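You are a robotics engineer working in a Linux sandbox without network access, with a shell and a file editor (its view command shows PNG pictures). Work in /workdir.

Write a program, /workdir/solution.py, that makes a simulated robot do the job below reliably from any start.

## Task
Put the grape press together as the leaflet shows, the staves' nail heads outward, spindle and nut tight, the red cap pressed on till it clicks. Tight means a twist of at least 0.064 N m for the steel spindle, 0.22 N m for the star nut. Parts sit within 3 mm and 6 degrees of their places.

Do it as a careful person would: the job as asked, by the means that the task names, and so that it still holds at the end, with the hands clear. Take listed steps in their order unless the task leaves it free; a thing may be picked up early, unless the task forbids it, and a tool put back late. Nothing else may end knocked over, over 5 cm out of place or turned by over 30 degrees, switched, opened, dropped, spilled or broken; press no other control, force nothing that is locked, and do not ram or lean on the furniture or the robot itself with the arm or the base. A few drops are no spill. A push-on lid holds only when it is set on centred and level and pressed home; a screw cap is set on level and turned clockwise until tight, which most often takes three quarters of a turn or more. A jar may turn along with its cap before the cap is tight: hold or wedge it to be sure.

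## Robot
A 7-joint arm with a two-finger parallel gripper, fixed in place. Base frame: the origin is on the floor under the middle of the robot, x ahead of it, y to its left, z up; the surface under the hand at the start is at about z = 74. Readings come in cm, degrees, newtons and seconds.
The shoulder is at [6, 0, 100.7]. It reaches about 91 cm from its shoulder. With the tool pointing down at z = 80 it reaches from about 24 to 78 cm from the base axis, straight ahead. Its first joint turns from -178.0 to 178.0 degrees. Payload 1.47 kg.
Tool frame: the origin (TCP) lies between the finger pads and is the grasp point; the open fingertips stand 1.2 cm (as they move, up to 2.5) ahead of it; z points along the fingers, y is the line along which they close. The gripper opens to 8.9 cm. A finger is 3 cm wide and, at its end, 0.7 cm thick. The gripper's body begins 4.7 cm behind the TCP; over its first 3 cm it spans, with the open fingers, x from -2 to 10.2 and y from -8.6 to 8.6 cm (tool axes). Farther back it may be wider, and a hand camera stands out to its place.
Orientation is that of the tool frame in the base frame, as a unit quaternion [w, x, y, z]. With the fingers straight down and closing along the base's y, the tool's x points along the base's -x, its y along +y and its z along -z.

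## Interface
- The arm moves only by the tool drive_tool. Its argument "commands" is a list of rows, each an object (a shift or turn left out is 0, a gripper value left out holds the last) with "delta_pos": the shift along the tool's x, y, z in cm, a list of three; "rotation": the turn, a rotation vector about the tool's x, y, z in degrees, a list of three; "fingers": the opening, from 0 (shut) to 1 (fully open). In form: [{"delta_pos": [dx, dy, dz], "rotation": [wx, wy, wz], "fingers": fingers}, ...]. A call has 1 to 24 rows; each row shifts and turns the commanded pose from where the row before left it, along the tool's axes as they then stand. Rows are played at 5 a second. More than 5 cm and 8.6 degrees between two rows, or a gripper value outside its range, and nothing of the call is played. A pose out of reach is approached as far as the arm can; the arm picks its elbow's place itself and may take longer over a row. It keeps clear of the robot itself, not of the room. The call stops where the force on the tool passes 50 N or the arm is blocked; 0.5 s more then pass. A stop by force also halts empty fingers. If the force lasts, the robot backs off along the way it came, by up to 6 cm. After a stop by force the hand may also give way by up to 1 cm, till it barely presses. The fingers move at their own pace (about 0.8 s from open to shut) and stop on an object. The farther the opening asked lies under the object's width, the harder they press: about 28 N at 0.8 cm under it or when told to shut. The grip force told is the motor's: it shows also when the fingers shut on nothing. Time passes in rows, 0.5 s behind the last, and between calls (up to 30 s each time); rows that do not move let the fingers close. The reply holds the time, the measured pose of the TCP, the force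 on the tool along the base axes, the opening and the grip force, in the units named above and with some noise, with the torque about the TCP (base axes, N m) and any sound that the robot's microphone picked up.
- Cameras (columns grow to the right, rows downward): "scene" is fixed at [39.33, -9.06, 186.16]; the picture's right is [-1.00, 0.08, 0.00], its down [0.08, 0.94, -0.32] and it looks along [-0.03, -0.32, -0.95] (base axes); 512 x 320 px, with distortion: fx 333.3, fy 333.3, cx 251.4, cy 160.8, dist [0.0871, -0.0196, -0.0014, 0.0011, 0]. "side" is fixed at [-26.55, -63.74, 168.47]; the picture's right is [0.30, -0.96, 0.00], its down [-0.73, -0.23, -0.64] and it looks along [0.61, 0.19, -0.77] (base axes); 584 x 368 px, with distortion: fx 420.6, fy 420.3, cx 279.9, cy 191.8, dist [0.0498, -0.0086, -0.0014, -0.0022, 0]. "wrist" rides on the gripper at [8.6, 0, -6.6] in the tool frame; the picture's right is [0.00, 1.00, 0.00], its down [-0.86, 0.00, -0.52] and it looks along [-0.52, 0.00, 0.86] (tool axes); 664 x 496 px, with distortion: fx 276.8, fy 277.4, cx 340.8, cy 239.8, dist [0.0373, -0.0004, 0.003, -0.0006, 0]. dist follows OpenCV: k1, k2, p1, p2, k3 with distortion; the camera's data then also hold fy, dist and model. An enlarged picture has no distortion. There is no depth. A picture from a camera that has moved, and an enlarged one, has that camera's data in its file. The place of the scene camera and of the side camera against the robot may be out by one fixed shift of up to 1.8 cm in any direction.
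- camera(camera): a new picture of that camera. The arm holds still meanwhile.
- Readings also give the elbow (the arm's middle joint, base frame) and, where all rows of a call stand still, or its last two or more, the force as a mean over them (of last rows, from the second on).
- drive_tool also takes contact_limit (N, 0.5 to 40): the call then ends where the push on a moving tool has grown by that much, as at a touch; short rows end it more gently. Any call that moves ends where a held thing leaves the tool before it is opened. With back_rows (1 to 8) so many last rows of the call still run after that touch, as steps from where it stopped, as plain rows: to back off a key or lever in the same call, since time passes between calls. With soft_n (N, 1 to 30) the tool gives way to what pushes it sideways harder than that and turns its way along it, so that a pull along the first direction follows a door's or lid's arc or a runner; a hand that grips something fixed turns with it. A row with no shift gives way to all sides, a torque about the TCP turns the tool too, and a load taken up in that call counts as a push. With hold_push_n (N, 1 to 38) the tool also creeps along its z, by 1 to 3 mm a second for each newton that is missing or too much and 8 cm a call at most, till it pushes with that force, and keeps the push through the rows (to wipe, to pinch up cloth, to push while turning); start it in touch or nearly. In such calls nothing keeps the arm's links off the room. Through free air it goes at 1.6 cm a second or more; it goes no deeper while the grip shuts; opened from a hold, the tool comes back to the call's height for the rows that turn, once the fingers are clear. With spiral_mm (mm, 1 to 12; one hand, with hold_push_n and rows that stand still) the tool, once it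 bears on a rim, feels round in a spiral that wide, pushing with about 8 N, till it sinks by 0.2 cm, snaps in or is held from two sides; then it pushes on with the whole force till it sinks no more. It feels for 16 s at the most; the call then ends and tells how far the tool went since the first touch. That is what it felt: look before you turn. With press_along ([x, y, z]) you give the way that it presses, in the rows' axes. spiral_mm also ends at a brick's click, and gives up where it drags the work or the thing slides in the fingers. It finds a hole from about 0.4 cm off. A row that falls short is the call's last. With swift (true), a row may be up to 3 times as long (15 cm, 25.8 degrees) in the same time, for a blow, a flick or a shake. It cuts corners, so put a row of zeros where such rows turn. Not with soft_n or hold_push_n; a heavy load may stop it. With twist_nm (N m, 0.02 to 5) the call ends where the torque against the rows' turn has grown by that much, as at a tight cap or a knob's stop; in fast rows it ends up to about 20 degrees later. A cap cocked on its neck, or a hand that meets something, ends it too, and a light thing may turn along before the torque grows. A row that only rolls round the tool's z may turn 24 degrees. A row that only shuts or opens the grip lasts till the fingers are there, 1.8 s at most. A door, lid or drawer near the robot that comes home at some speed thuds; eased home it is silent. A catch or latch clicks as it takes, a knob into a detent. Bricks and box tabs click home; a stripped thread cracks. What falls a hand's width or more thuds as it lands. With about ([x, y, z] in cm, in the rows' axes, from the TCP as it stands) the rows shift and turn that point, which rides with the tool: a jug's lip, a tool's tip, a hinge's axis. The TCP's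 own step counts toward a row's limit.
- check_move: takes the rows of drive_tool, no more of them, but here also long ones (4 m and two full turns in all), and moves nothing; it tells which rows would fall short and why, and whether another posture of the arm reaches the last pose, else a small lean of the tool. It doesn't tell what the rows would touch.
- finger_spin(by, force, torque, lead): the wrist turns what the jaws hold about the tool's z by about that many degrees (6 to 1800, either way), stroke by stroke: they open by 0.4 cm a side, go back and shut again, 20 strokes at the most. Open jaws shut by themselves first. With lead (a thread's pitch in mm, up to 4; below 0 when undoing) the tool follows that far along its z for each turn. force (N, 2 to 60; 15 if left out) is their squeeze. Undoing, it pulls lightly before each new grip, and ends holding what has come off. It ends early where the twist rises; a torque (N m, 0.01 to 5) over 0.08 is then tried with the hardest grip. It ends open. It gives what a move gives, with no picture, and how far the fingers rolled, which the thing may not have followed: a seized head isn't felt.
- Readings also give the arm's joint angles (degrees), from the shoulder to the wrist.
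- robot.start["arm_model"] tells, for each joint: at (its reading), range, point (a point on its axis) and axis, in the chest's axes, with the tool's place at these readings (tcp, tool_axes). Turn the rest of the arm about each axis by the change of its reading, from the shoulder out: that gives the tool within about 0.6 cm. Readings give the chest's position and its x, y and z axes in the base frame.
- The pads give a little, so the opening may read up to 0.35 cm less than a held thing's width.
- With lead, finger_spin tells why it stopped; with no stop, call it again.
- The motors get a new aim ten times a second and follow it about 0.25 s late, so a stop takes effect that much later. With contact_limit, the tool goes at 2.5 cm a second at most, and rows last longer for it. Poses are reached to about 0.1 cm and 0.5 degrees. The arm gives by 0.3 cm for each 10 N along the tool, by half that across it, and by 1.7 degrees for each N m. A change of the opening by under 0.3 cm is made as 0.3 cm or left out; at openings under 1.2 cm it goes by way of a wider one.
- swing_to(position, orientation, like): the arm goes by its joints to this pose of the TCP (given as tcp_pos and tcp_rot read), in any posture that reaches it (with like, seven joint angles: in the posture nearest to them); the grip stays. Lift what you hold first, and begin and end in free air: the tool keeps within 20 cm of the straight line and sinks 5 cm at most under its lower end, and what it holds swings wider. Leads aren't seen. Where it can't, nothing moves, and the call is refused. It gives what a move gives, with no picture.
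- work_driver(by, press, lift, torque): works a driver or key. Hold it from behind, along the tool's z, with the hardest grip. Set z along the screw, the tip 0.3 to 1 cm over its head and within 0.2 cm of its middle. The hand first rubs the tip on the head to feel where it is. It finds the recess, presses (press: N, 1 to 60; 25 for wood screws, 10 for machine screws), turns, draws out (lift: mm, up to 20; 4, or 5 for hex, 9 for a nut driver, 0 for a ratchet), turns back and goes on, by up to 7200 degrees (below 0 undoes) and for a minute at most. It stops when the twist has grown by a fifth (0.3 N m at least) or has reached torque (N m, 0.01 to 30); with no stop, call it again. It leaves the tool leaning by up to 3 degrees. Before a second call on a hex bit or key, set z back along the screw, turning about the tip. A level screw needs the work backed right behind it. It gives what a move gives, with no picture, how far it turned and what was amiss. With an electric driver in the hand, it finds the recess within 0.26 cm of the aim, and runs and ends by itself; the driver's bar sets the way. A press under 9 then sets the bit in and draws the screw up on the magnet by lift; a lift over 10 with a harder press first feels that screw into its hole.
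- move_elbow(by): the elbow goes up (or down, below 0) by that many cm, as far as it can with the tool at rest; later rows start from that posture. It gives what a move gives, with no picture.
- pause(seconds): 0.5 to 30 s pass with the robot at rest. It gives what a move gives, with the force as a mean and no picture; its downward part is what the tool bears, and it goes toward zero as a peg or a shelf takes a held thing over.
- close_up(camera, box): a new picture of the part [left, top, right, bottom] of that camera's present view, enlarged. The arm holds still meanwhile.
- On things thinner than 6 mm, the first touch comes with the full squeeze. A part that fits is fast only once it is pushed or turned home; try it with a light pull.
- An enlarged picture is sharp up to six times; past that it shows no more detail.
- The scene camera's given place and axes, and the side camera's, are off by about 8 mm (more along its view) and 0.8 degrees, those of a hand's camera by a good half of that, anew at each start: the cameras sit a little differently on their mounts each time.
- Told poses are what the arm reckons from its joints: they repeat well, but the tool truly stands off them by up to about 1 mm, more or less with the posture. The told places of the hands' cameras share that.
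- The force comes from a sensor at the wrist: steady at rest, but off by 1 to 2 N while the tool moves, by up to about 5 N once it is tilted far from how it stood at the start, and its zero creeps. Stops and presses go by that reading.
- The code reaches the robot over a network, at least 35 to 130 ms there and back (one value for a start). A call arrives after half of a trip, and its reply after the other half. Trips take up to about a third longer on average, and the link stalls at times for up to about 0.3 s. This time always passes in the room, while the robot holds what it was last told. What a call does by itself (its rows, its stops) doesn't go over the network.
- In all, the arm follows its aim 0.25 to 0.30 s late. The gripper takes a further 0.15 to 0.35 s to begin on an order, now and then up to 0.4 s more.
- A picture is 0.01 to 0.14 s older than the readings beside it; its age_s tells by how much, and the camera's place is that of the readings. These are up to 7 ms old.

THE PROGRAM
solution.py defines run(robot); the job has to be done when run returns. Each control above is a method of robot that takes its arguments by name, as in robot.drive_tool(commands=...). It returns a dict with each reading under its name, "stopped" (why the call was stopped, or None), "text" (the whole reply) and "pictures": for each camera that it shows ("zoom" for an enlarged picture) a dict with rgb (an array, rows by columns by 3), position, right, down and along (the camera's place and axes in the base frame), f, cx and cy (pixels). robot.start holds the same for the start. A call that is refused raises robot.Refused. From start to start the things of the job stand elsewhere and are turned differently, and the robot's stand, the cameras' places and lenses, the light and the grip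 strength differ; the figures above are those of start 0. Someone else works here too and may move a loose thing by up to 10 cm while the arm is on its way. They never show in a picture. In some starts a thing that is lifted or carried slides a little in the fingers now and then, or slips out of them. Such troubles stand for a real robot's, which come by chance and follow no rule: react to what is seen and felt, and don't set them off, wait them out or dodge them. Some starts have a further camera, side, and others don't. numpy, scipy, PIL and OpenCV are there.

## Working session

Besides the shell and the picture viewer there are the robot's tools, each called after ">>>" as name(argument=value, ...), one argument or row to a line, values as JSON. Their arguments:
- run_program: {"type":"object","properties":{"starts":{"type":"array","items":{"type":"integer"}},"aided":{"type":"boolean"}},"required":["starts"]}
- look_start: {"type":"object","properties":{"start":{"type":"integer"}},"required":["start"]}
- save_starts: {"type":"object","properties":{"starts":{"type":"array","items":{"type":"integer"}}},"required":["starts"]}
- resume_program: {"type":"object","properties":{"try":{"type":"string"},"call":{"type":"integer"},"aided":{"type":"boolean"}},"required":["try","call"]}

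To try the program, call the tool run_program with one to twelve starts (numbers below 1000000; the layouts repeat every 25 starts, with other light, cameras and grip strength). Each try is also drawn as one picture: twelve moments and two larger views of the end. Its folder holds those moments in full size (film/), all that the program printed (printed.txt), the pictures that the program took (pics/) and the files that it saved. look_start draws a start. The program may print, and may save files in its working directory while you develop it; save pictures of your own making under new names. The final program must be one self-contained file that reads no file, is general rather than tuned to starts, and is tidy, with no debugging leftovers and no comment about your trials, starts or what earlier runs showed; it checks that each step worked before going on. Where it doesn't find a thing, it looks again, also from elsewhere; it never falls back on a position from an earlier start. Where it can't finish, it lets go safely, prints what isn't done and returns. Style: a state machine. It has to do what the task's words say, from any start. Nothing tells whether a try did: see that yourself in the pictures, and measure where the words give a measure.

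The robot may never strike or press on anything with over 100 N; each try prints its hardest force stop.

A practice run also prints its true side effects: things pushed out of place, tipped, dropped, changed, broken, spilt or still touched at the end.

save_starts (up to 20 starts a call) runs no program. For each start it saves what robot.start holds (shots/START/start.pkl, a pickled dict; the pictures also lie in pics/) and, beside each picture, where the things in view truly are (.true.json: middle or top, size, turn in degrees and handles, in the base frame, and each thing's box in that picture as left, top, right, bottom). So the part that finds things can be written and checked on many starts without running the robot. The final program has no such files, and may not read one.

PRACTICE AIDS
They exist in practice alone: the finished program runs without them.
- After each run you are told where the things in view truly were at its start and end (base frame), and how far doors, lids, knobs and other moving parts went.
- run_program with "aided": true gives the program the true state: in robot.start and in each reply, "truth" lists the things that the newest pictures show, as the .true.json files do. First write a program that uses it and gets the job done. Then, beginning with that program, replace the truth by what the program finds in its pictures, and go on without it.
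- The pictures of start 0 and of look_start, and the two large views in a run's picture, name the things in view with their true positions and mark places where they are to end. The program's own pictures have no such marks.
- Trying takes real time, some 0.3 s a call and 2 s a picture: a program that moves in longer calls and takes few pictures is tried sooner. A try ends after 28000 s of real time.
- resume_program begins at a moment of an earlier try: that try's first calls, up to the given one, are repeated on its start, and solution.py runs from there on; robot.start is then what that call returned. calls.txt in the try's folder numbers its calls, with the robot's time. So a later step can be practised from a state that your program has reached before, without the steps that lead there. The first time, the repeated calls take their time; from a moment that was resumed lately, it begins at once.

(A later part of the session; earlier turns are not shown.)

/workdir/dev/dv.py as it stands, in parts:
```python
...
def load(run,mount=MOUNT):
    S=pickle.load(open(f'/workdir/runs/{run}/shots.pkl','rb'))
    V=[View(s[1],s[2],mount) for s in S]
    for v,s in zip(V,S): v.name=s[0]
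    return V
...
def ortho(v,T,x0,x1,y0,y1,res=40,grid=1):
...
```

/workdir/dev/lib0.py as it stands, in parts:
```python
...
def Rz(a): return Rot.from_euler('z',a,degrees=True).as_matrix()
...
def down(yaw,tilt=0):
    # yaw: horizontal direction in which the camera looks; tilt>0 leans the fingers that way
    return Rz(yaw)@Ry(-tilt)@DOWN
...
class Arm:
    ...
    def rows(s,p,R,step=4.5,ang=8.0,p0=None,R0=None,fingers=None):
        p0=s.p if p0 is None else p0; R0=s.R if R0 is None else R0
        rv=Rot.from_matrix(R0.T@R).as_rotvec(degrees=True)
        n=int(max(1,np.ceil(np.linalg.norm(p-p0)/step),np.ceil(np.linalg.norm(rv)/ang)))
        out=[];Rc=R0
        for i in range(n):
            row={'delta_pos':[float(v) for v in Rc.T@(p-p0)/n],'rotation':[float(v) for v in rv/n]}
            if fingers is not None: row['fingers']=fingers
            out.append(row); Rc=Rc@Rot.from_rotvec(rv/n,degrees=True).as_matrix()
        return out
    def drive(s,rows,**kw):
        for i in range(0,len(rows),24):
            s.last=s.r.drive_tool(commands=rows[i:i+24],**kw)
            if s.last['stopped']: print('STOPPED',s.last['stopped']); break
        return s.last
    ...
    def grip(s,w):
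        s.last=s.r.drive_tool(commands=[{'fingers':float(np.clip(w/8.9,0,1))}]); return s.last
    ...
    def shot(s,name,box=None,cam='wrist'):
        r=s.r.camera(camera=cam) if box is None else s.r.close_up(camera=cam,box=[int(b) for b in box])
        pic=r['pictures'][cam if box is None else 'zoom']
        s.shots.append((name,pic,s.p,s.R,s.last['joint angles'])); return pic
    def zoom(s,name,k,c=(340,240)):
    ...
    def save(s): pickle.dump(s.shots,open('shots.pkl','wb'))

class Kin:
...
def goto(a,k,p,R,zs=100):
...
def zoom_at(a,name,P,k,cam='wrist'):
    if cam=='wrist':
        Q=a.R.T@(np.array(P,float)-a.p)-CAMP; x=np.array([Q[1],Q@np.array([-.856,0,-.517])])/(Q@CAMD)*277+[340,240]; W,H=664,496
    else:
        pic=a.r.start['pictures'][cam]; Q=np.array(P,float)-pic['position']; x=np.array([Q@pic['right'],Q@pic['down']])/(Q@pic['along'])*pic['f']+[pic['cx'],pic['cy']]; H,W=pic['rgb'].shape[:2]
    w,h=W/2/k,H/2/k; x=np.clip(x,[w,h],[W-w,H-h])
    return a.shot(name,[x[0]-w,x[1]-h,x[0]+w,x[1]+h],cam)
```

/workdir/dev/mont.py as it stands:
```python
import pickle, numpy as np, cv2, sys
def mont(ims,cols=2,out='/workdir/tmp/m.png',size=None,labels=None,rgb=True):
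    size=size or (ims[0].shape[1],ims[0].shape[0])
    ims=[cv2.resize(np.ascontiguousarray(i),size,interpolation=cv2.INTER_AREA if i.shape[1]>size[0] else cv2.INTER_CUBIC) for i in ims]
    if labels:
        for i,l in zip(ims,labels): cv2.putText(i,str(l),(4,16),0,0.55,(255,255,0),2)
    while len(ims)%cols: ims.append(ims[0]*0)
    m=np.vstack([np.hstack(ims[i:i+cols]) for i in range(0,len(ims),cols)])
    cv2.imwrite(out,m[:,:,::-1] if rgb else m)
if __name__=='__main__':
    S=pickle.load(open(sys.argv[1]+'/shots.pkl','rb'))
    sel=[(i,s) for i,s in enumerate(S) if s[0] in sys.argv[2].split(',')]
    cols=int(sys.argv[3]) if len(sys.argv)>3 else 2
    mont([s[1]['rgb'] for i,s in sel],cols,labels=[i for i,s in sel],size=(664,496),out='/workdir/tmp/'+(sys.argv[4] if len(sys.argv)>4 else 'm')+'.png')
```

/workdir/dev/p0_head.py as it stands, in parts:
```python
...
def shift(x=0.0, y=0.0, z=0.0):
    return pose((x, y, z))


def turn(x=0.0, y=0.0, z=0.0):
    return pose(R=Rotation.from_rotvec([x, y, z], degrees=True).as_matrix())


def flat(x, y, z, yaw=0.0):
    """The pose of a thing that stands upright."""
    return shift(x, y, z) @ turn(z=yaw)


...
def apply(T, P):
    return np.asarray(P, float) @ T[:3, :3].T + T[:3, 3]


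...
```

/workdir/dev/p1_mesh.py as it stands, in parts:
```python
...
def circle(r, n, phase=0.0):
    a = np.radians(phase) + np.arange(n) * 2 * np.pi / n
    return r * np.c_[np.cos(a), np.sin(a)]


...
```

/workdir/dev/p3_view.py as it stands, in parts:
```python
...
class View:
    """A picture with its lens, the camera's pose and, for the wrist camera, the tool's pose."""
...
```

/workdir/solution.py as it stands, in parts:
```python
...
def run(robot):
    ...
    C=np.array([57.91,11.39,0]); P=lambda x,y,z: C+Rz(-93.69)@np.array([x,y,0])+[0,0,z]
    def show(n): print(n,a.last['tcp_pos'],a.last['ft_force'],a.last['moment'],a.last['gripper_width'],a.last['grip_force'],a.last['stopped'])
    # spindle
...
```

```bash
cd /workdir; cat dev/m4.py dev/m6.py dev/m8.py
```

```text
from dv import *
M=np.load('../tmp/M4b.npy')
V=load('006_start4',M); W=load('007_start4',M)
def dec(a): return a/np.cos(np.radians(18))
def build(n,p):
    g=type('P',(),p)
    if n=='pan':
        S=[box(g.bx0,g.bx1,-g.by,g.by,0,g.bz),
           lathe([(g.ro,g.rz0),(g.ro,g.rz),(g.ri,g.rz),(g.ri,g.rz0)],24,7.5,True),
           lathe([(8.6,6.4),(8.6,g.fz),(g.hole,g.fz),(g.hole,6.4)],24,7.5,True),
           lathe([(dec(g.a0+.4),6.9),(dec(g.a0+.4),g.tz-.15),(dec(g.a1),g.tz),(dec(g.a0),g.tz),(dec(g.a0),6.9)],10,0,True),
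           lathe([(dec(g.a3),6.9),(dec(g.a3),g.tz),(dec(g.a2),g.tz),(dec(g.a3-.4),g.tz-.15),(dec(g.a3-.4),6.9)],10,0,True),
           loft([level(rect(8.5,g.sx1,-g.sy,g.sy),g.sz0),level(rect(8.5,g.sx1,-g.sy,g.sy),g.sz),level(rect(g.sc-g.sh,g.sc+g.sh,-g.sh,g.sh),g.sz),level(rect(g.sc-g.sh,g.sc+g.sh,-g.sh,g.sh),g.sz0)],False),
           moved(lathe([(g.co,1.1),(g.co,g.cz),(g.ci,g.cz),(g.ci,1.1)],32,0,True),shift(g.cx))]
        for k in range(10): S.append(moved(prism(np.array([(g.w0,-g.wy0),(g.w1,-g.wy1),(g.w1,g.wy1),(g.w0,g.wy0)]),6.9,g.wz),turn(z=36*k)))
        for k in range(4):
            S.append(moved(lathe([(g.br,1.5),(g.br,g.boz)],12),turn(z=45+90*k)@shift(g.bo)))
        return Mesh(S,[moved(loft([level(rect(9,10.4,-.9,.9),1.2),level(rect(6.5,8.5,-.9,.9),6.4)]),turn(z=45+90*k)) for k in range(4)])
    if n=='plate': return Mesh([lathe([(g.pr,0),(g.pr,g.ph),(g.pc,g.ph),(g.pi,g.ph-.12),(g.pi,0)],40,0,True)])
    if n=='grid': return Mesh([lathe([(g.gr,0),(g.gr,g.gh)],48),lathe([(g.hr,1),(g.hr,g.hh),(g.hi,g.hh),(g.hi,1)],32,hollow=True)])
    if n=='hoop': return Mesh([lathe([(g.oo,0),(g.oo,g.oh),(g.oi,g.oh),(g.oi,0)],48,0,True)]+[moved(box(6.5,g.lx,-g.ly,g.ly,g.lz0,g.lz),turn(z=a)) for a in (0,180)])
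    if n=='cap': return Mesh([lathe([(g.kr,0),(g.kr,g.kh),(g.kt,g.kz)],32)])
    if n=='cup': return Mesh([lathe([(g.u0,0),(g.u1,g.uz1),(g.u2,g.uz),(g.u3,g.uz),(g.u0-.3,.3)],36,0,True),lathe([(g.u0-.1,0),(g.u0-.1,.3)],12)])
    if n=='nut': return Mesh([lathe([(g.nr,0),(g.nr,g.nh),(g.ni,g.nh),(g.ni,0)],32,0,True)]+[moved(box(1,g.nx,-g.ny,g.ny,g.nz0,g.nz),turn(z=a)) for a in (0,90,180,270)])
    if n=='spin': return Mesh([lathe([(g.tr,0),(g.tr,g.th)],36),lathe([(g.tb,1),(g.tb,g.tbh)],24),lathe([(g.sr,2),(g.sr,g.st-.15),(g.sr-.1,g.st)],24)])
    if n=='board':
        a=np.linspace(np.arcsin(g.dy/g.dr),np.pi-np.arcsin(g.dy/g.dr),19); arc=g.dr*np.c_[np.cos(a),np.sin(a)]
        poly=np.vstack([arc,[(-g.dnx,g.dy),(-g.dnx,g.dny),(g.dnx,g.dny),(g.dnx,g.dy)]])
        return Mesh([prism(poly,0,g.dh),box(-g.ex,g.ex,g.ey0,g.ey1,g.dh-.02,g.ez)])
par=dict(bx0=-10,bx1=19.8,by=9.8,bz=1.2,ro=9.1,ri=8.5,rz=8.6,rz0=6.2,fz=7,hole=.48,a0=4.75,a1=5.0,a2=6.4,a3=6.7,tz=8.4,sx1=11.8,sy=1.25,sz0=4,sz=5.8,sc=10.55,sh=.68,
 co=2.8,ci=2.45,cz=1.6,cx=16,w0=5.4,w1=6.6,wy0=.1,wy1=.5,wz=8.4,br=.47,bo=10.5,boz=2.1,
 pr=2.75,ph=1,pc=.75,pi=.63,gr=4.7,gh=1.5,hr=1.1,hh=3.4,hi=.63,oo=6.7,oi=6.2,oh=1.4,lx=9.4,ly=.5,lz0=0,lz=1.4,kr=1,kh=1.5,kt=.65,kz=1.9,
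 u0=2.1,u1=2.6,uz1=2.5,u2=2.7,uz=4.6,u3=2.45,nr=1.3,nh=1.8,ni=.62,nx=2.6,ny=.48,nz0=.2,nz=1.7,tr=3,th=1.2,tb=1.2,tbh=4,sr=.55,st=15.9,
 dy=.1,dr=5.1,dnx=1.25,dny=1.3,dh=1.1,ex=2,ey0=1.4,ey1=2.8,ez=8)
nm=lambda L,*n:[v for v in L if v.name in n]
G=[dict(name='pan',T=flat(57.93,11.4,74,-94),views=nm(V,'pan','base','pan_full')+nm(W,'pan_full')+nm(W,'pand')[::2]),
 dict(name='plate',T=flat(39.7,-1.6,74),views=nm(V,'plate')),dict(name='grid',T=flat(67.6,-23.6,74),views=nm(V,'grid')),
 dict(name='hoop',T=flat(38.2,17.5,74,-86),views=nm(V,'hoop')),dict(name='cap',T=flat(33.4,-7.2,74),views=nm(V,'cap')),
 dict(name='cup',T=flat(33.6,-14.7,74),views=nm(V,'cup')),dict(name='nut',T=flat(43,-14.5,74,20),views=nm(V,'nut')),
 dict(name='spin',T=flat(43.18,-27.55,74),views=nm(V,'spin')),dict(name='board',T=flat(54.7,-19.2,74,-157+180)@shift(0,-2.6),views=nm(V,'board'))]
if __name__=='__main__':
    c=V[45].on_level([(208/380*664,(1002-852)/284*498),(283/380*664,(985-852)/284*498)],75.8); print(c)
    G[6]['T']=flat(*c[0,:2],74,np.degrees(np.arctan2(*(c[1]-c[0])[1::-1])))
    G[4]['T']=flat(*V[36].on_level([((1335-1140)/380*664,(437-284)/284*498)],75.9)[0,:2],74)
    G[5]['T']=flat(*V[39].on_level([((575-380)/380*664,(735-568)/284*498)],78.6)[0,:2],74)
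    c=V[55].on_level([((625-475)*1.398,(595-355)*1.398),((828-475)*1.398,(543-355)*1.398)],75.1); print(c)
    G[8]['T']=flat(*c.mean(0)[:2],74,np.degrees(np.arctan2(*(c[1]-c[0])[1::-1])))
    for g in G:
        keys=[k for k in par if np.abs(build(g['name'],{**par,k:par[k]+.01}).V-build(g['name'],par).V).max()>0]
        print('==',g['name'])
        p,Ts,m=fit_shape(build,par,[],[g],reaches=(.4,.25,.15),verbose=False); g['T']=Ts[0]
        par,Ts,m=fit_shape(build,par,keys,[g],reaches=(.25,.15,.1,.07,.05,.04) if g['name']=='pan' else (.5,.35,.25,.15,.1,.07,.05,.04)); g['T']=Ts[0]
    pickle.dump((par,[g['T'] for g in G]),open('../tmp/par.pkl','wb'))
    mont([overlay(v,[(build(g['name'],par),g['T'])]) for g in G for v in g['views'][1:3]],5,size=(400,300))
from m4 import *
M=np.load('../tmp/M4c.npy')
for v in V+W: v.cam=v.tool@M
def side_prism(yz,x0,x1):
    yz=np.array(yz,float); return loft([np.c_[np.full(len(yz),x),yz] for x in (x0,x1)])
def stave(g):
    def ring(z,x,y0,y1): return level(rect(-x,x,y0,y1),z)
    return loft([ring(0,g.w,-g.t,g.t),ring(g.sh,g.w,-g.t,g.t),ring(g.sh+g.sh2,g.w,g.yo,g.t),ring(g.h-g.ch,g.w,g.yo,g.t),ring(g.h,g.w-g.cx,g.yo+g.cy0,g.t-g.cy1)])
def build2(n,p):
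    g=type('P',(),p)
    if n=='pan':
        S=[lathe([(dec(g.a4),6.9),(dec(g.a4),g.tz-g.ch),(dec(g.a1),g.tz),(dec(g.a0),g.tz),(dec(g.a0),6.9)],10,0,True),
           lathe([(dec(g.a3),6.9),(dec(g.a3),g.tz),(dec(g.a2),g.tz),(dec(g.a5),g.tz-g.ch),(dec(g.a5),6.9)],10,0,True),
           lathe([(5.3,g.fz-1),(5.3,g.fz),(g.hole,g.fz),(g.hole,g.fz-1)],24,7.5,True),
           lathe([(9.19,6.3),(9.19,8.18),(8.665,8.18),(8.665,6.3)],24,7.5,True)]
        tr=lambda y0,y1: np.array([(g.w0,-y0),(g.w1,-y1),(g.w1,y1),(g.w0,y0)])
        for k in range(10): S.append(moved(loft([level(tr(g.wy0,g.wy1),6.9),level(tr(g.wy0,g.wy1),g.wz-g.ch),level(tr(g.wy0-g.wc,g.wy1-g.wc),g.wz)]),turn(z=36*k)))
        return Mesh(S,[lathe([(8.7,6.4),(8.7,7),(5.2,7),(5.2,6.4)],24,7.5,True)])
    if n=='stave': return Mesh([stave(g)],[box(-3,3,-3,3,0,1.2)])
    if n=='rack':
        return Mesh([box(g.x0,g.x1,g.y0,g.y1,0,g.z),moved(box(-g.hs,g.hs,-g.hs,g.hs,1.9,g.z+.002),shift(g.hx,g.hy))]+[moved(stave(g),shift(x,y,.8)) for x in(-2.5,2.5) for y in (-10,-5,0,5,10)])
    if n=='spout':
        return Mesh([box(g.x0,g.x1,-g.y,g.y,g.z0,g.z1),box(g.x0,g.x1,g.yi,g.y,g.z1-.01,g.z2),box(g.x0,g.x1,-g.y,-g.yi,g.z1-.01,g.z2),box(-g.p,g.p,-g.p,g.p,0,g.z0+.01)])
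if __name__=='__main__':
    pp=dict(a0=4.78,a1=5.04,a4=5.19,a5=6.33,a2=6.48,a3=6.74,tz=8.6,ch=.2,fz=7,hole=.5,w0=5.42,w1=6.62,wy0=.24,wy1=.65,wc=.15,wz=8.6)
    GG=[dict(name='pan',T=flat(57.91,11.39,74,-93.69),views=[v],sig=(.03,.03,.02,.05,.05,.05)) for v in nm(V,'pan')+nm(W,'pand')]
    pp,Ts,m=fit_shape(build2,pp,list(pp),GG,reaches=(.06,.05,.04,.03),verbose=False); print({k:round(float(v),3) for k,v in pp.items()})
    ims=[overlay(GG[i]['views'][0],[(build2('pan',pp),Ts[i])],k=1) for i in (5,9)]
    pr=dict(w=1.4,t=.52,sh=7.2,sh2=.02,yo=-.25,h=8.8,ch=.3,cx=.1,cy0=.2,cy1=.02,x0=-5,x1=5,y0=-17,y1=12.5,z=2,hs=.65,hx=-1.5,hy=-15)
    T=flat(57.27,40.35,74,-80); print(apply(inv(T),[42.314,39.219,76.03]), apply(inv(T),V[15].on_level([(1150-664,337),(987-664,424)],76)),apply(inv(T),V[13].on_level([(398,465)],76)))
    pr['hx'],pr['hy']=apply(inv(T),[42.314,39.219,76.03])[:2]; c=apply(inv(T),V[15].on_level([(1150-664,337),(987-664,424)],76)); pr['x1'],pr['x0']=c[:,0]; pr['y0']=c[:,1].mean()
    g=dict(name='rack',T=T,views=nm(V,'rack','rack_full')+nm(W,'stave','rack_full'))
    pr,Ts,m=fit_shape(build2,pr,['y1','x0','x1','y0'],[g],reaches=(1,.5,.3,.2),verbose=False);g['T']=Ts[0]
    g['views']=nm(V,'rack')+nm(W,'stave')
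    pr,Ts,m=fit_shape(build2,pr,list(pr),[g],reaches=(.3,.2,.1,.06,.05,.04,.03))
    ims+=[overlay(v,[(build2('rack',pr),Ts[0])],k=1) for v in (W[19],W[25],W[23],V[19])]
    mont(ims,3)
    for nme,o in dict(a=[(20,1176-664,871-496),(22,177,1279-992),(21,1722-1328,922-496),(23,1135-664,1241-992)],b=[(20,1174-664,782-496),(22,217,1203-992),(21,1620-1328,947-496),(23,1021-664,1228-992)],c=[(20,939-664,750-496),(21,1565-1328,711-496),(22,437,1218-992),(23,981-664,1287-992)]).items():
        for sel in ([0,2],[1,3]): print(nme,tri([(V[o[i][0]],o[i][1:]) for i in sel]))
from m6 import *
T=np.array([[ 0.867,0.356,0.348,57.32 ],[-0.323,0.934,-0.151,27.852],[-0.379,0.019,0.925,74.552],[0,0,0,1]]); T[:3,:3]=Rotation.from_matrix(T[:3,:3]).as_matrix()
T=T@shift(-.566,0,1.507)
def b3(n,p):
    g=type('P',(),p)
    sq=lambda r,z: level(rect(-r,r,-r,r),z)
    return Mesh([box(0,g.x1,-g.y,g.y,0,g.z1),box(0,g.x1,g.yi,g.y,g.z1-.01,g.z2),box(0,g.x1,-g.y,-g.yi,g.z1-.01,g.z2),moved(loft([sq(g.p-g.c,-g.l),sq(g.p,-g.l+g.cz),sq(g.p,0.05)]),shift(g.px)@turn(y=g.a*10))])
for px,a,l in ((1.1,0,1.8),(1.0,-.5,1.8),(1.2,.3,1.7)):
    ps=dict(x1=5.6,y=1.255,yi=1.004,z1=.3,z2=1.48,p=.6,c=.15,l=l,cz=.2,px=px,a=a)
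    g=dict(name='spout',T=T,views=nm(V,'spout'),sig=(1,1,1,5,5,5))
    ps,Ts,m=fit_shape(b3,ps,list(ps),[g],reaches=(.2,.15,.1,.06,.05,.04,.03))
    print(Ts[0]); print(np.sort(apply(Ts[0],b3('spout',ps).V)[:,2].round(2))[:8])
mont([overlay(v,[(b3('spout',ps),Ts[0])],k=2)[150:750,250:1100] for v in g['views']],2,size=(680,480))
```

View /workdir/tmp/m.png

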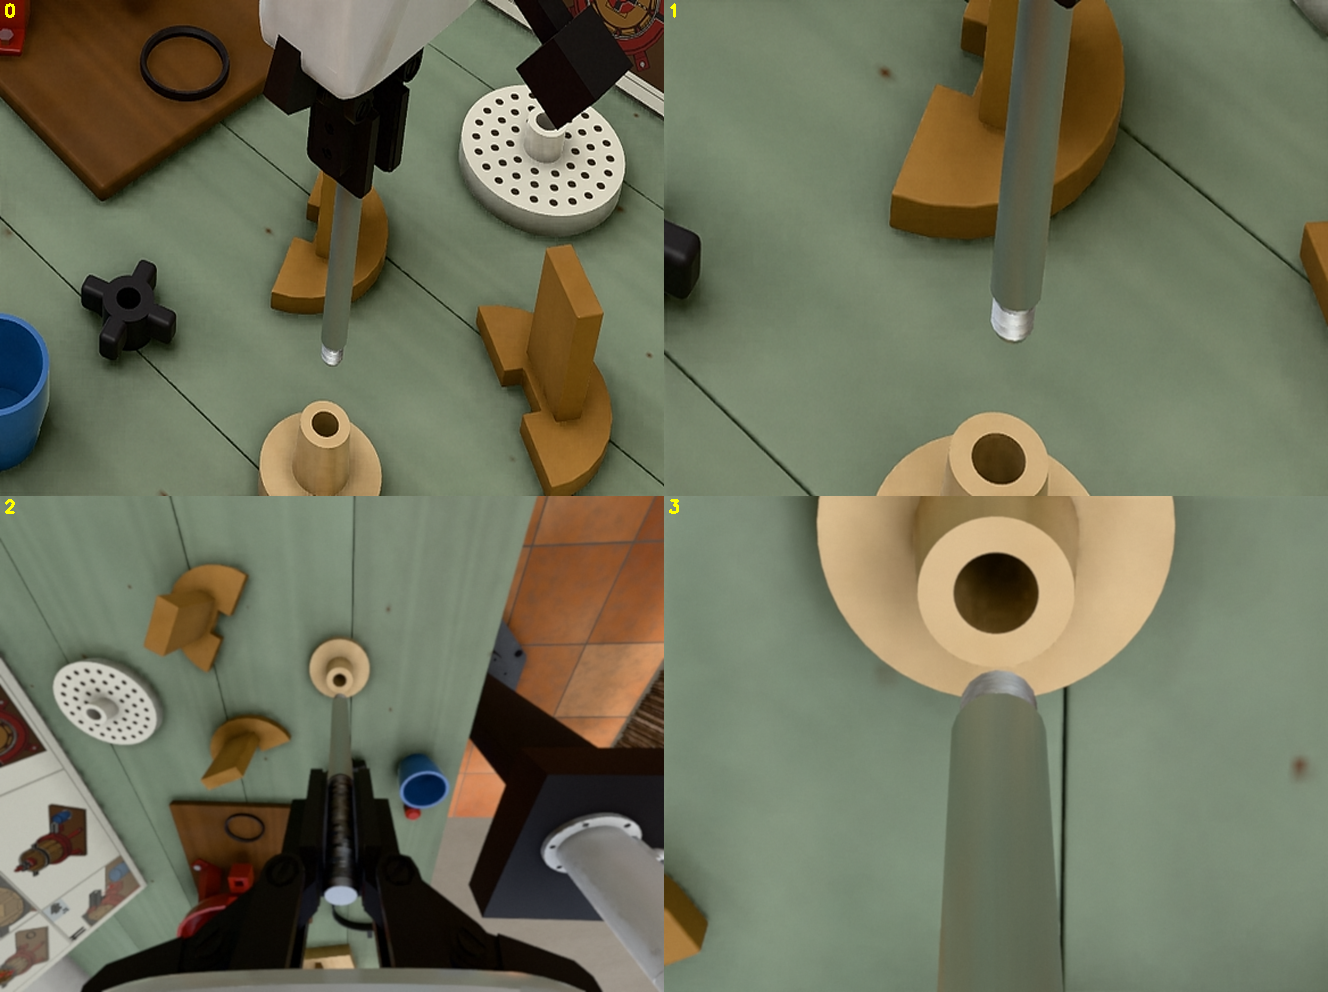

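View /workdir/start0/pics/000_scene.png

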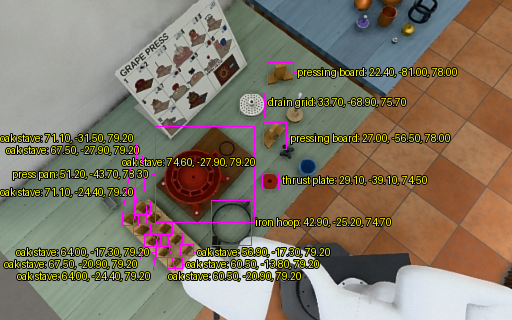

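```bash
cd /workdir/dev; ls ../shots/0 ../shots/0/pics; cat > t1.py <<'E'
from dv import *
import json,glob
ims=[]
for s in range(12):
    st=pickle.load(open(f'../shots/{s}/start.pkl','rb'))
    tr=json.load(open(glob.glob(f'../shots/{s}/pics/*scene.true.json')[0]))
    tr=tr if isinstance(tr,list) else list(tr.values())[0]
    pan=[t for t in tr if 'pan' in t['name']][0]
    if s==0: print(pan)
    yaw=pan['turn'] if 'turn' in pan else pan['turn_deg']
    m=pan['middle']
    T=flat(m[0],m[1],75.5,yaw)@shift(-4.9)@turn(z=90)
    v=View(st['pictures']['scene'])
    res=5;x0,x1,y0,y1=-42,38,-55,45
    T=T@turn(z=0)
    im=ortho(v,T@turn(z=-90),-45,55,-36,30,res,0)
    U=inv(T@turn(z=-90)); c=apply(U,[6,0,75.5]); 
    for r,col in ((72,(255,255,0)),(80,(255,0,255))): cv2.circle(im,(int((c[0]+45)*res),int((30-c[1])*res)),r*res,col,1)
    ims.append(im)
mont(ims,3,labels=range(12))
E
python3 t1.py
```

```text
../shots/0:
pics
start.pkl

../shots/0/pics:
000_scene.json
000_scene.png
000_scene.true.json
000_side.json
000_side.png
000_side.true.json
000_wrist.json
000_wrist.png
000_wrist.true.jsonTraceback (most recent call last):
  File "/workdir/dev/t1.py", line 8, in <module>
    pan=[t for t in tr if 'pan' in t['name']][0]
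                    ^^
TypeError: 'float' object is not iterable
```

```bash
cd /workdir/dev; head -c 900 ../shots/0/pics/000_scene.true.json
```

```text
{"time_s": 0.0, "things": [{"name": "press pan", "centre": [51.2, -43.7, 78.3], "size": [29.8, 19.6, 8.6], "yaw": -134.0, "tilt": 0, "foot_top_z": [74.0, 82.6], "box": [155, 126, 254, 222]}, {"name": "oak stave", "centre": [60.5, -13.8, 79.2], "size": [2.8, 1.1, 8.8], "yaw": -135.0, "tilt": 0, "foot_top_z": [74.8, 83.6], "box": [167, 257, 182, 268]}, {"name": "oak stave", "centre": [64.0, -17.3, 79.2], "size": [2.8, 1.1, 8.8], "yaw": -135.0, "tilt": 0, "foot_top_z": [74.8, 83.6], "box": [156, 246, 171, 257]}, {"name": "oak stave", "centre": [67.5, -20.9, 79.2], "size": [2.8, 1.1, 8.8], "yaw": -135.0, "tilt": 0, "foot_top_z": [74.8, 83.6], "box": [144, 234, 160, 246]}, {"name": "oak stave", "centre": [71.1, -24.4, 79.2], "size": [2.8, 1.1, 8.8], "yaw": -135.0, "tilt": 0, "foot_top_z": [74.8, 83.6], "box": [133, 223, 150, 235]}, {"name": "oak stave", "centre": [74.6, -27.9, 79.2], "size": 
```

```bash
cd /workdir/dev; cat > t1.py <<'E'
from dv import *
import json,glob
ims=[]
for s in range(12):
    st=pickle.load(open(f'../shots/{s}/start.pkl','rb'))
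    tr=json.load(open(glob.glob(f'../shots/{s}/pics/*scene.true.json')[0]))['things']
    pan=[t for t in tr if 'pan' in t['name']][0]
    m=pan['centre']
    T=flat(m[0],m[1],75.5,pan['yaw'])@shift(-4.9)
    v=View(st['pictures']['scene'])
    res=5.5
    im=ortho(v,T,-40,55,-28,35,res,0)
    U=inv(T); c=apply(U,[6,0,75.5]); 
    for r,col in ((72,(255,255,0)),(80,(255,0,255))): cv2.circle(im,(int((c[0]+40)*res),int((35-c[1])*res)),int(r*res),col,1)
    ims.append(im)
mont(ims,3,labels=range(12))
E
python3 t1.py
```

```text
(no output)
```

View /workdir/tmp/m.png

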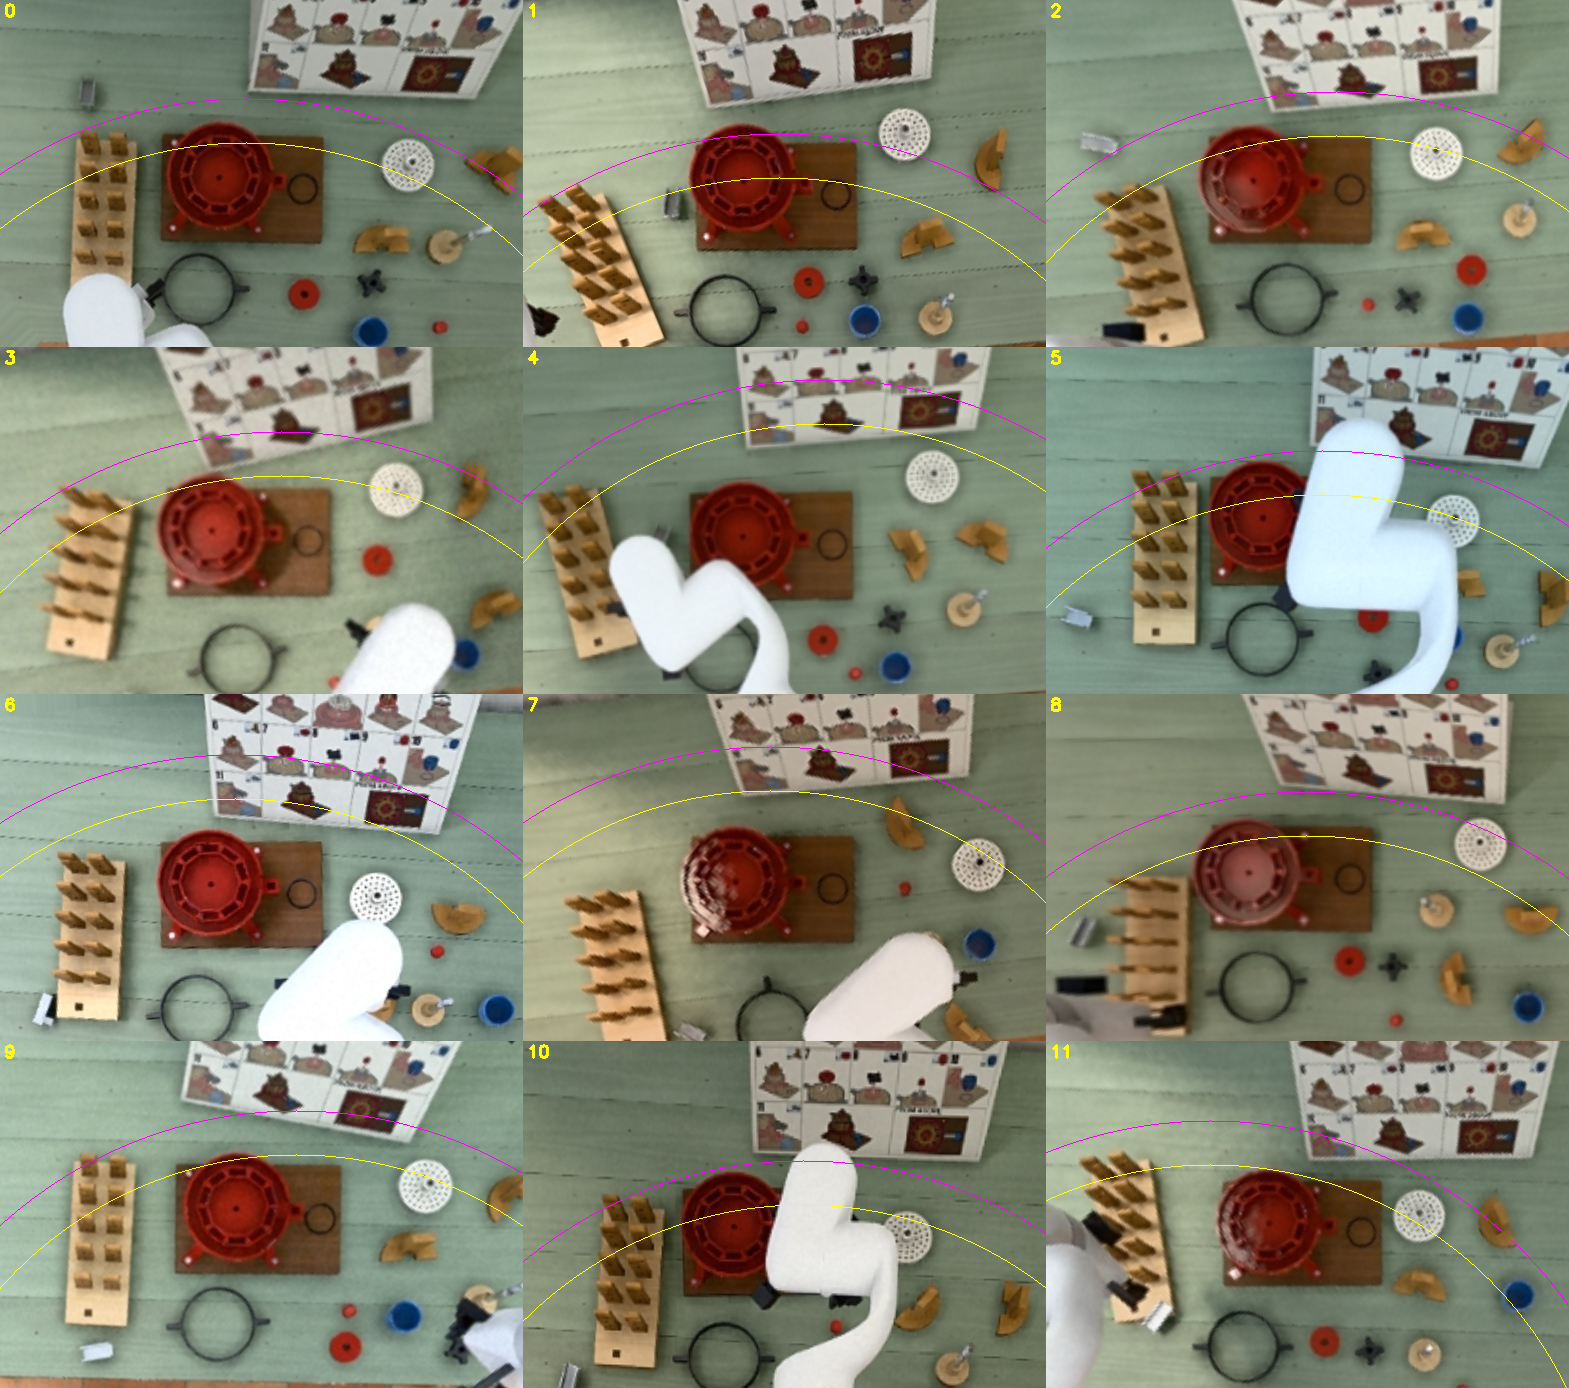

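```bash
cd /workdir/dev; python3 - <<'E'
import pickle,numpy as np
st=pickle.load(open('../shots/4/start.pkl','rb'))
for k,v in st['arm_model'].items(): print(k,v)
print(st['tcp_rot'],st['tcp_pos'])
E
cat > e2.py <<'E'

class A2(Arm):
    def __init__(s,robot):
        Arm.__init__(s,robot); s.cp,s.cR=s.p,s.R
    def move(s,p,R=None,step=4.5,fingers=None,**kw):
        R=s.cR if R is None else R; p=np.array(p,float); p0=s.cp
        s.drive(s.rows(p,R,step,p0=s.cp,R0=s.cR,fingers=fingers),**kw)
        if s.last['stopped'] or 'hold_push_n' in kw or 'soft_n' in kw: s.sync()
        else: s.cp,s.cR=p,R
        return s.last
    def sync(s): s.cp,s.cR=s.p,s.R
    def swing(s,p,R,like=None):
        Arm.swing(s,p,R,like); s.cp,s.cR=np.array(p,float),R
    def show(s,n,text=False):
        L=s.last; print(n,'t',L['t'],L['tcp_pos'],'F',L['ft_force'],'M',L['moment'],'w',L['gripper_width'],L['grip_force'],'q',np.round(L['joint angles']).astype(int).tolist(),L['stopped'])
        if text or 'sound' in L['text'] or 'click' in L['text']: print('   TEXT',L['text'][:700].split('tcp_pos')[0].replace('\n',' | '), [ (k,L[k]) for k in L if 'sound' in k or 'heard' in k])
C=np.array([57.91,11.39,0]); PY=-93.69
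P=lambda x,y,z: C+Rz(PY)@np.array([x,y,0])+[0,0,z]
def run(robot):
    a=A2(robot); k=Kin(robot.start)
    goto(a,k,[43.226,-27.526,96],down(60)); a.grip(2.5)
    a.move([43.226,-27.526,88],step=2); a.grip(0); a.show('grip')
    a.move([43.226,-27.526,100],step=2)
    a.move(P(0,0,100),down(170)); a.show('over'); a.move(P(0,0,95)); a.drive([{},{}]); a.show('low',True)
    zoom_at(a,'w',P(0,0,81),4); zoom_at(a,'s',P(0,0,83),6,'side')
    a.move(P(0,0,91),step=.15,contact_limit=4); a.show('touch',True)
    a.drive([{},{},{}]); a.show('still')
    zoom_at(a,'w',P(0,0,81),4); zoom_at(a,'s',P(0,0,83),6,'side')
    for i in range(6):
        a.drive([{'rotation':[0,0,10]}]*4,hold_push_n=5,twist_nm=.08); a.show('turn',True)
    for i in range(4):
        a.last=robot.finger_spin(by=720,force=20,torque=.1,lead=1.5); a.show('spin'); print(a.last['text'])
        zoom_at(a,'w',P(0,0,81),4); zoom_at(a,'s',P(0,0,90),5,'side')
        a.save()
        if 'twist' in a.last['text'] and 'rose' in a.last['text'] or a.last['stopped']: break
E
cat lib0.py e2.py > ../solution.py
```

```text
at [51.38, -12.97, -18.0, 121.53, -4.25, 70.76, -144.8]
range [[-175.0, 175.0], [-116.0, 118.0], [-175.0, 175.0], [-3.0, 181.0], [-175.0, 175.0], [-95.0, 178.0], [-175.0, 175.0]]
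point [[6.0, 0.0, 0.0], [6.0, 0.0, 0.0], [1.9, -5.14, 28.55], [6.2, -2.35, 29.67], [35.04, 17.29, 25.75], [35.04, 17.29, 25.75], [41.27, 21.68, 16.07]]
axis [[0.0, 0.0, 1.0], [-0.7813, 0.6242, 0.0], [-0.1401, -0.1754, 0.9745], [-0.5551, 0.8289, 0.0694], [0.7721, 0.5445, -0.3277], [-0.5765, 0.8171, -0.0007], [0.0019, 0.0005, -1.0]]
slides [False, False, False, False, False, False, False]
tcp [41.3, 21.69, 1.09]
tool_axes [[-1.0, -0.0002, -0.0019], [-0.0002, 1.0, 0.0005], [0.0019, 0.0005, -1.0]]
[0.001, 0.0, 1.0, 0.0] [41.33, 21.67, 101.77]
```

>>> run_program(
  starts=[4],
  aided=true,
)

```text
start 4: the program ran to its end; ended at 186 s after 31 calls; force stops 0; side effects: none; picture: runs/009_start4/film.png
truly, at the start (base frame, cm): press pan middle [57.5, 6.4, 78.3], turned -94.0 degrees; oak stave middle [47.0, 41.0, 79.2], turned -80.0 degrees; oak stave middle [51.9, 41.9, 79.2], turned -80.0 degrees; oak stave middle [56.8, 42.8, 79.2], turned -80.0 degrees; oak stave middle [61.7, 43.7, 79.2], turned -80.0 degrees; oak stave middle [66.7, 44.6, 79.2], turned -80.0 degrees; oak stave middle [47.9, 36.1, 79.2], turned -80.0 degrees; oak stave middle [52.8, 37.0, 79.2], turned -80.0 degrees; oak stave middle [57.7, 37.9, 79.2], turned -80.0 degrees; oak stave middle [62.6, 38.8, 79.2], turned -80.0 degrees; oak stave middle [67.6, 39.7, 79.2], turned -80.0 degrees; drain grid middle [67.6, -23.6, 75.7], turned -87.0 degrees; iron hoop middle [38.2, 17.5, 74.7], turned -86.0 degrees; pressing board middle [54.7, -19.2, 78.0], turned -157.0 degrees; pressing board middle [56.0, -32.8, 78.0], turned -123.0 degrees; thrust plate middle [39.7, -1.6, 74.5], turned -75.0 degrees
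truly, at the end (base frame, cm): press pan middle [57.5, 6.4, 78.3], turned -94.0 degrees; oak stave middle [47.0, 41.0, 79.2], turned -80.0 degrees; oak stave middle [51.9, 41.9, 79.2], turned -80.0 degrees; oak stave middle [56.8, 42.8, 79.2], turned -80.0 degrees; oak stave middle [61.7, 43.7, 79.2], turned -80.0 degrees; oak stave middle [66.7, 44.6, 79.2], turned -80.0 degrees; oak stave middle [47.9, 36.1, 79.2], turned -80.0 degrees; oak stave middle [52.8, 37.0, 79.2], turned -80.0 degrees; oak stave middle [57.7, 37.9, 79.2], turned -80.0 degrees; oak stave middle [62.6, 38.8, 79.2], turned -80.0 degrees; oak stave middle [67.6, 39.7, 79.2], turned -80.0 degrees; drain grid middle [67.6, -23.6, 75.7], turned -87.0 degrees; iron hoop middle [38.2, 17.5, 74.7], turned -86.0 degrees; pressing board middle [54.7, -19.2, 78.0], turned -157.0 degrees; pressing board middle [56.0, -32.8, 78.0], turned -123.0 degrees; thrust plate middle [39.7, -1.6, 74.5], turned -75.0 degrees
5.0 |  []
turn t 26.5 [57.9, 11.34, 94.11] F [-2.1, -1.6, 3.9] M [-0.01, 0.0, 0.01] w 1.15 27.6 q [11, 13, 1, 105, 0, 62, 102] None
   TEXT t: 26.5 |  []
turn t 28.0 [57.87, 11.35, 94.08] F [-1.6, -0.2, 3.8] M [-0.04, 0.03, 0.02] w 1.15 27.9 q [15, 13, -3, 106, 1, 62, 142] None
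   TEXT t: 28.0 |  []
turn t 29.5 [57.86, 11.38, 94.06] F [-1.3, 0.0, 2.5] M [0.06, 0.02, -0.02] w 1.15 27.5 q [40, 15, -30, 105, 8, 62, 177] None
   TEXT t: 29.5 |  []
turn t 30.9 [57.87, 11.34, 94.14] F [-2.5, -1.1, 1.1] M [0.0, 0.01, -0.01] w 1.12 28.0 q [72, 80, -108, 99, 77, 106, 176] None
   TEXT t: 30.9 |  []
turn t 31.8 [57.87, 11.34, 94.13] F [-3.3, -2.1, 0.2] M [-0.04, 0.06, 0.0] w 1.12 27.6 q [68, 88, -115, 99, 84, 114, 175] None
   TEXT t: 31.8 |  []
spin t 89.2 [57.92, 11.33, 93.61] F [-0.3, -0.2, 0.1] M [0.03, -0.05, -0.01] w 1.84 0.1 q [60, 21, -54, 105, 19, 64, 27] None
t: 89.2
tcp_pos: [57.92, 11.33, 93.61]
tcp_rot: [-0.001, 0.97, -0.242, -0.003]
ft_force: [-0.3, -0.2, 0.1]
mean force: [-0.13, 0.02, -0.56]
moment: [0.03, -0.05, -0.01]
gripper_width: 1.84
grip_force: 0.1
joint angles: [59.8, 21.2, -54.1, 104.7, 19.2, 64.0, 26.9]
elbow: [16.49, 9.49, 126.89]
chest position: [0.01, -0.01, 100.69]
chest axes: [[1.0, 0.0, 0.0], [0.0, 1.0, 0.0], [0.0, 0.0, 1.0]]
fingers rolled: 720.0
strokes: 6
spin t 138.6 [57.86, 11.36, 93.16] F [-0.1, -0.2, 0.4] M [0.03, -0.03, 0.0] w 1.84 0.1 q [32, 15, -21, 105, 6, 62, 29] None
t: 138.6
tcp_pos: [57.86, 11.36, 93.16]
tcp_rot: [0.0, 0.983, -0.186, -0.006]
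ft_force: [-0.1, -0.2, 0.4]
mean force: [-0.11, -0.24, 0.41]
moment: [0.03, -0.03, 0.0]
gripper_width: 1.84
grip_force: 0.1
joint angles: [31.7, 14.8, -21.4, 105.3, 6.4, 61.6, 29.2]
elbow: [17.42, 4.8, 127.8]
chest position: [0.01, -0.01, 100.69]
chest axes: [[1.0, 0.0, 0.0], [0.0, 1.0, 0.0], [0.0, 0.0, 1.0]]
fingers rolled: 720.0
strokes: 6
spin t 185.4 [57.88, 11.29, 92.96] F [-0.1, -0.1, 0.4] M [0.01, -0.02, 0.0] w 1.84 0.0 q [12, 14, 0, 106, 0, 60, -44] the twist at the wrist rose to the torque asked for
t: 185.4
tcp_pos: [57.88, 11.29, 92.96]
tcp_rot: [-0.001, 0.881, 0.473, -0.002]
ft_force: [-0.1, -0.1, 0.4]
mean force: [-0.09, 0.06, 0.36]
moment: [0.01, -0.02, 0.0]
gripper_width: 1.84
grip_force: 0.0
joint angles: [12.1, 13.6, 0.2, 106.2, 0.0, 60.4, -44.3]
elbow: [17.71, 2.5, 127.91]
chest position: [0.01, -0.01, 100.69]
chest axes: [[1.0, 0.0, 0.0], [0.0, 1.0, 0.0], [0.0, 0.0, 1.0]]
fingers rolled: 516.0
strokes: 6
stopped: the twist at the wrist rose to the torque asked for
```

```bash
cd /workdir; head -22 runs/009_start4/printed.txt | cut -c1-260; python3 dev/mont.py runs/009_start4 w,s 4 m; python3 -c "
import cv2;m=cv2.imread('tmp/m.png');cv2.imwrite('tmp/m.png',cv2.resize(m,None,fx=.6,fy=.6,interpolation=cv2.INTER_AREA))"
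```

```text
grip t 12.0 [43.18, -27.57, 88.0] F [0.1, -0.2, -0.1] M [0.01, -0.01, -0.01] w 1.15 27.8 q [-22, 5, -15, 126, 2, 49, 82] None
over t 17.3 [57.9, 11.42, 99.99] F [0.0, -0.2, -1.0] M [0.05, 0.01, 0.0] w 1.15 27.7 q [4, 11, 9, 98, -2, 71, 24] None
low t 19.4 [57.94, 11.39, 95.03] F [0.0, -0.2, -1.1] M [0.04, 0.01, 0.0] w 1.15 27.5 q [4, 12, 9, 104, -2, 63, 24] None
   TEXT t: 19.4 |  []
STOPPED stopped in row 8: the force on the tool changed by as much as was asked; the commanded pose now lies on the row's line, as far along as the tool got
touch t 22.0 [57.92, 11.36, 94.15] F [0.1, -0.2, 0.1] M [-0.02, 0.0, 0.0] w 1.15 27.5 q [4, 13, 9, 105, -2, 62, 24] stopped in row 8: the force on the tool changed by as much as was asked; the commanded pose now lies on the row's line, as far along as the tool
   TEXT t: 22.0 |  []
still t 23.3 [57.92, 11.36, 94.15] F [0.0, -0.1, 0.3] M [-0.02, -0.03, 0.0] w 1.15 27.7 q [4, 13, 9, 105, -2, 62, 24] None
turn t 25.0 [57.92, 11.34, 94.13] F [-1.8, -0.9, 3.6] M [0.01, 0.01, 0.0] w 1.15 28.1 q [8, 13, 5, 105, -1, 62, 63] None
   TEXT t: 25.0 |  []
turn t 26.5 [57.9, 11.34, 94.11] F [-2.1, -1.6, 3.9] M [-0.01, 0.0, 0.01] w 1.15 27.6 q [11, 13, 1, 105, 0, 62, 102] None
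   TEXT t: 26.5 |  []
turn t 28.0 [57.87, 11.35, 94.08] F [-1.6, -0.2, 3.8] M [-0.04, 0.03, 0.02] w 1.15 27.9 q [15, 13, -3, 106, 1, 62, 142] None
   TEXT t: 28.0 |  []
turn t 29.5 [57.86, 11.38, 94.06] F [-1.3, 0.0, 2.5] M [0.06, 0.02, -0.02] w 1.15 27.5 q [40, 15, -30, 105, 8, 62, 177] None
   TEXT t: 29.5 |  []
turn t 30.9 [57.87, 11.34, 94.14] F [-2.5, -1.1, 1.1] M [0.0, 0.01, -0.01] w 1.12 28.0 q [72, 80, -108, 99, 77, 106, 176] None
   TEXT t: 30.9 |  []
turn t 31.8 [57.87, 11.34, 94.13] F [-3.3, -2.1, 0.2] M [-0.04, 0.06, 0.0] w 1.12 27.6 q [68, 88, -115, 99, 84, 114, 175] None
   TEXT t: 31.8 |  []
spin t 89.2 [57.92, 11.33, 93.61] F [-0.3, -0.2, 0.1] M [0.03, -0.05, -0.01] w 1.84 0.1 q [60, 21, -54, 105, 19, 64, 27] None
t: 89.2
```

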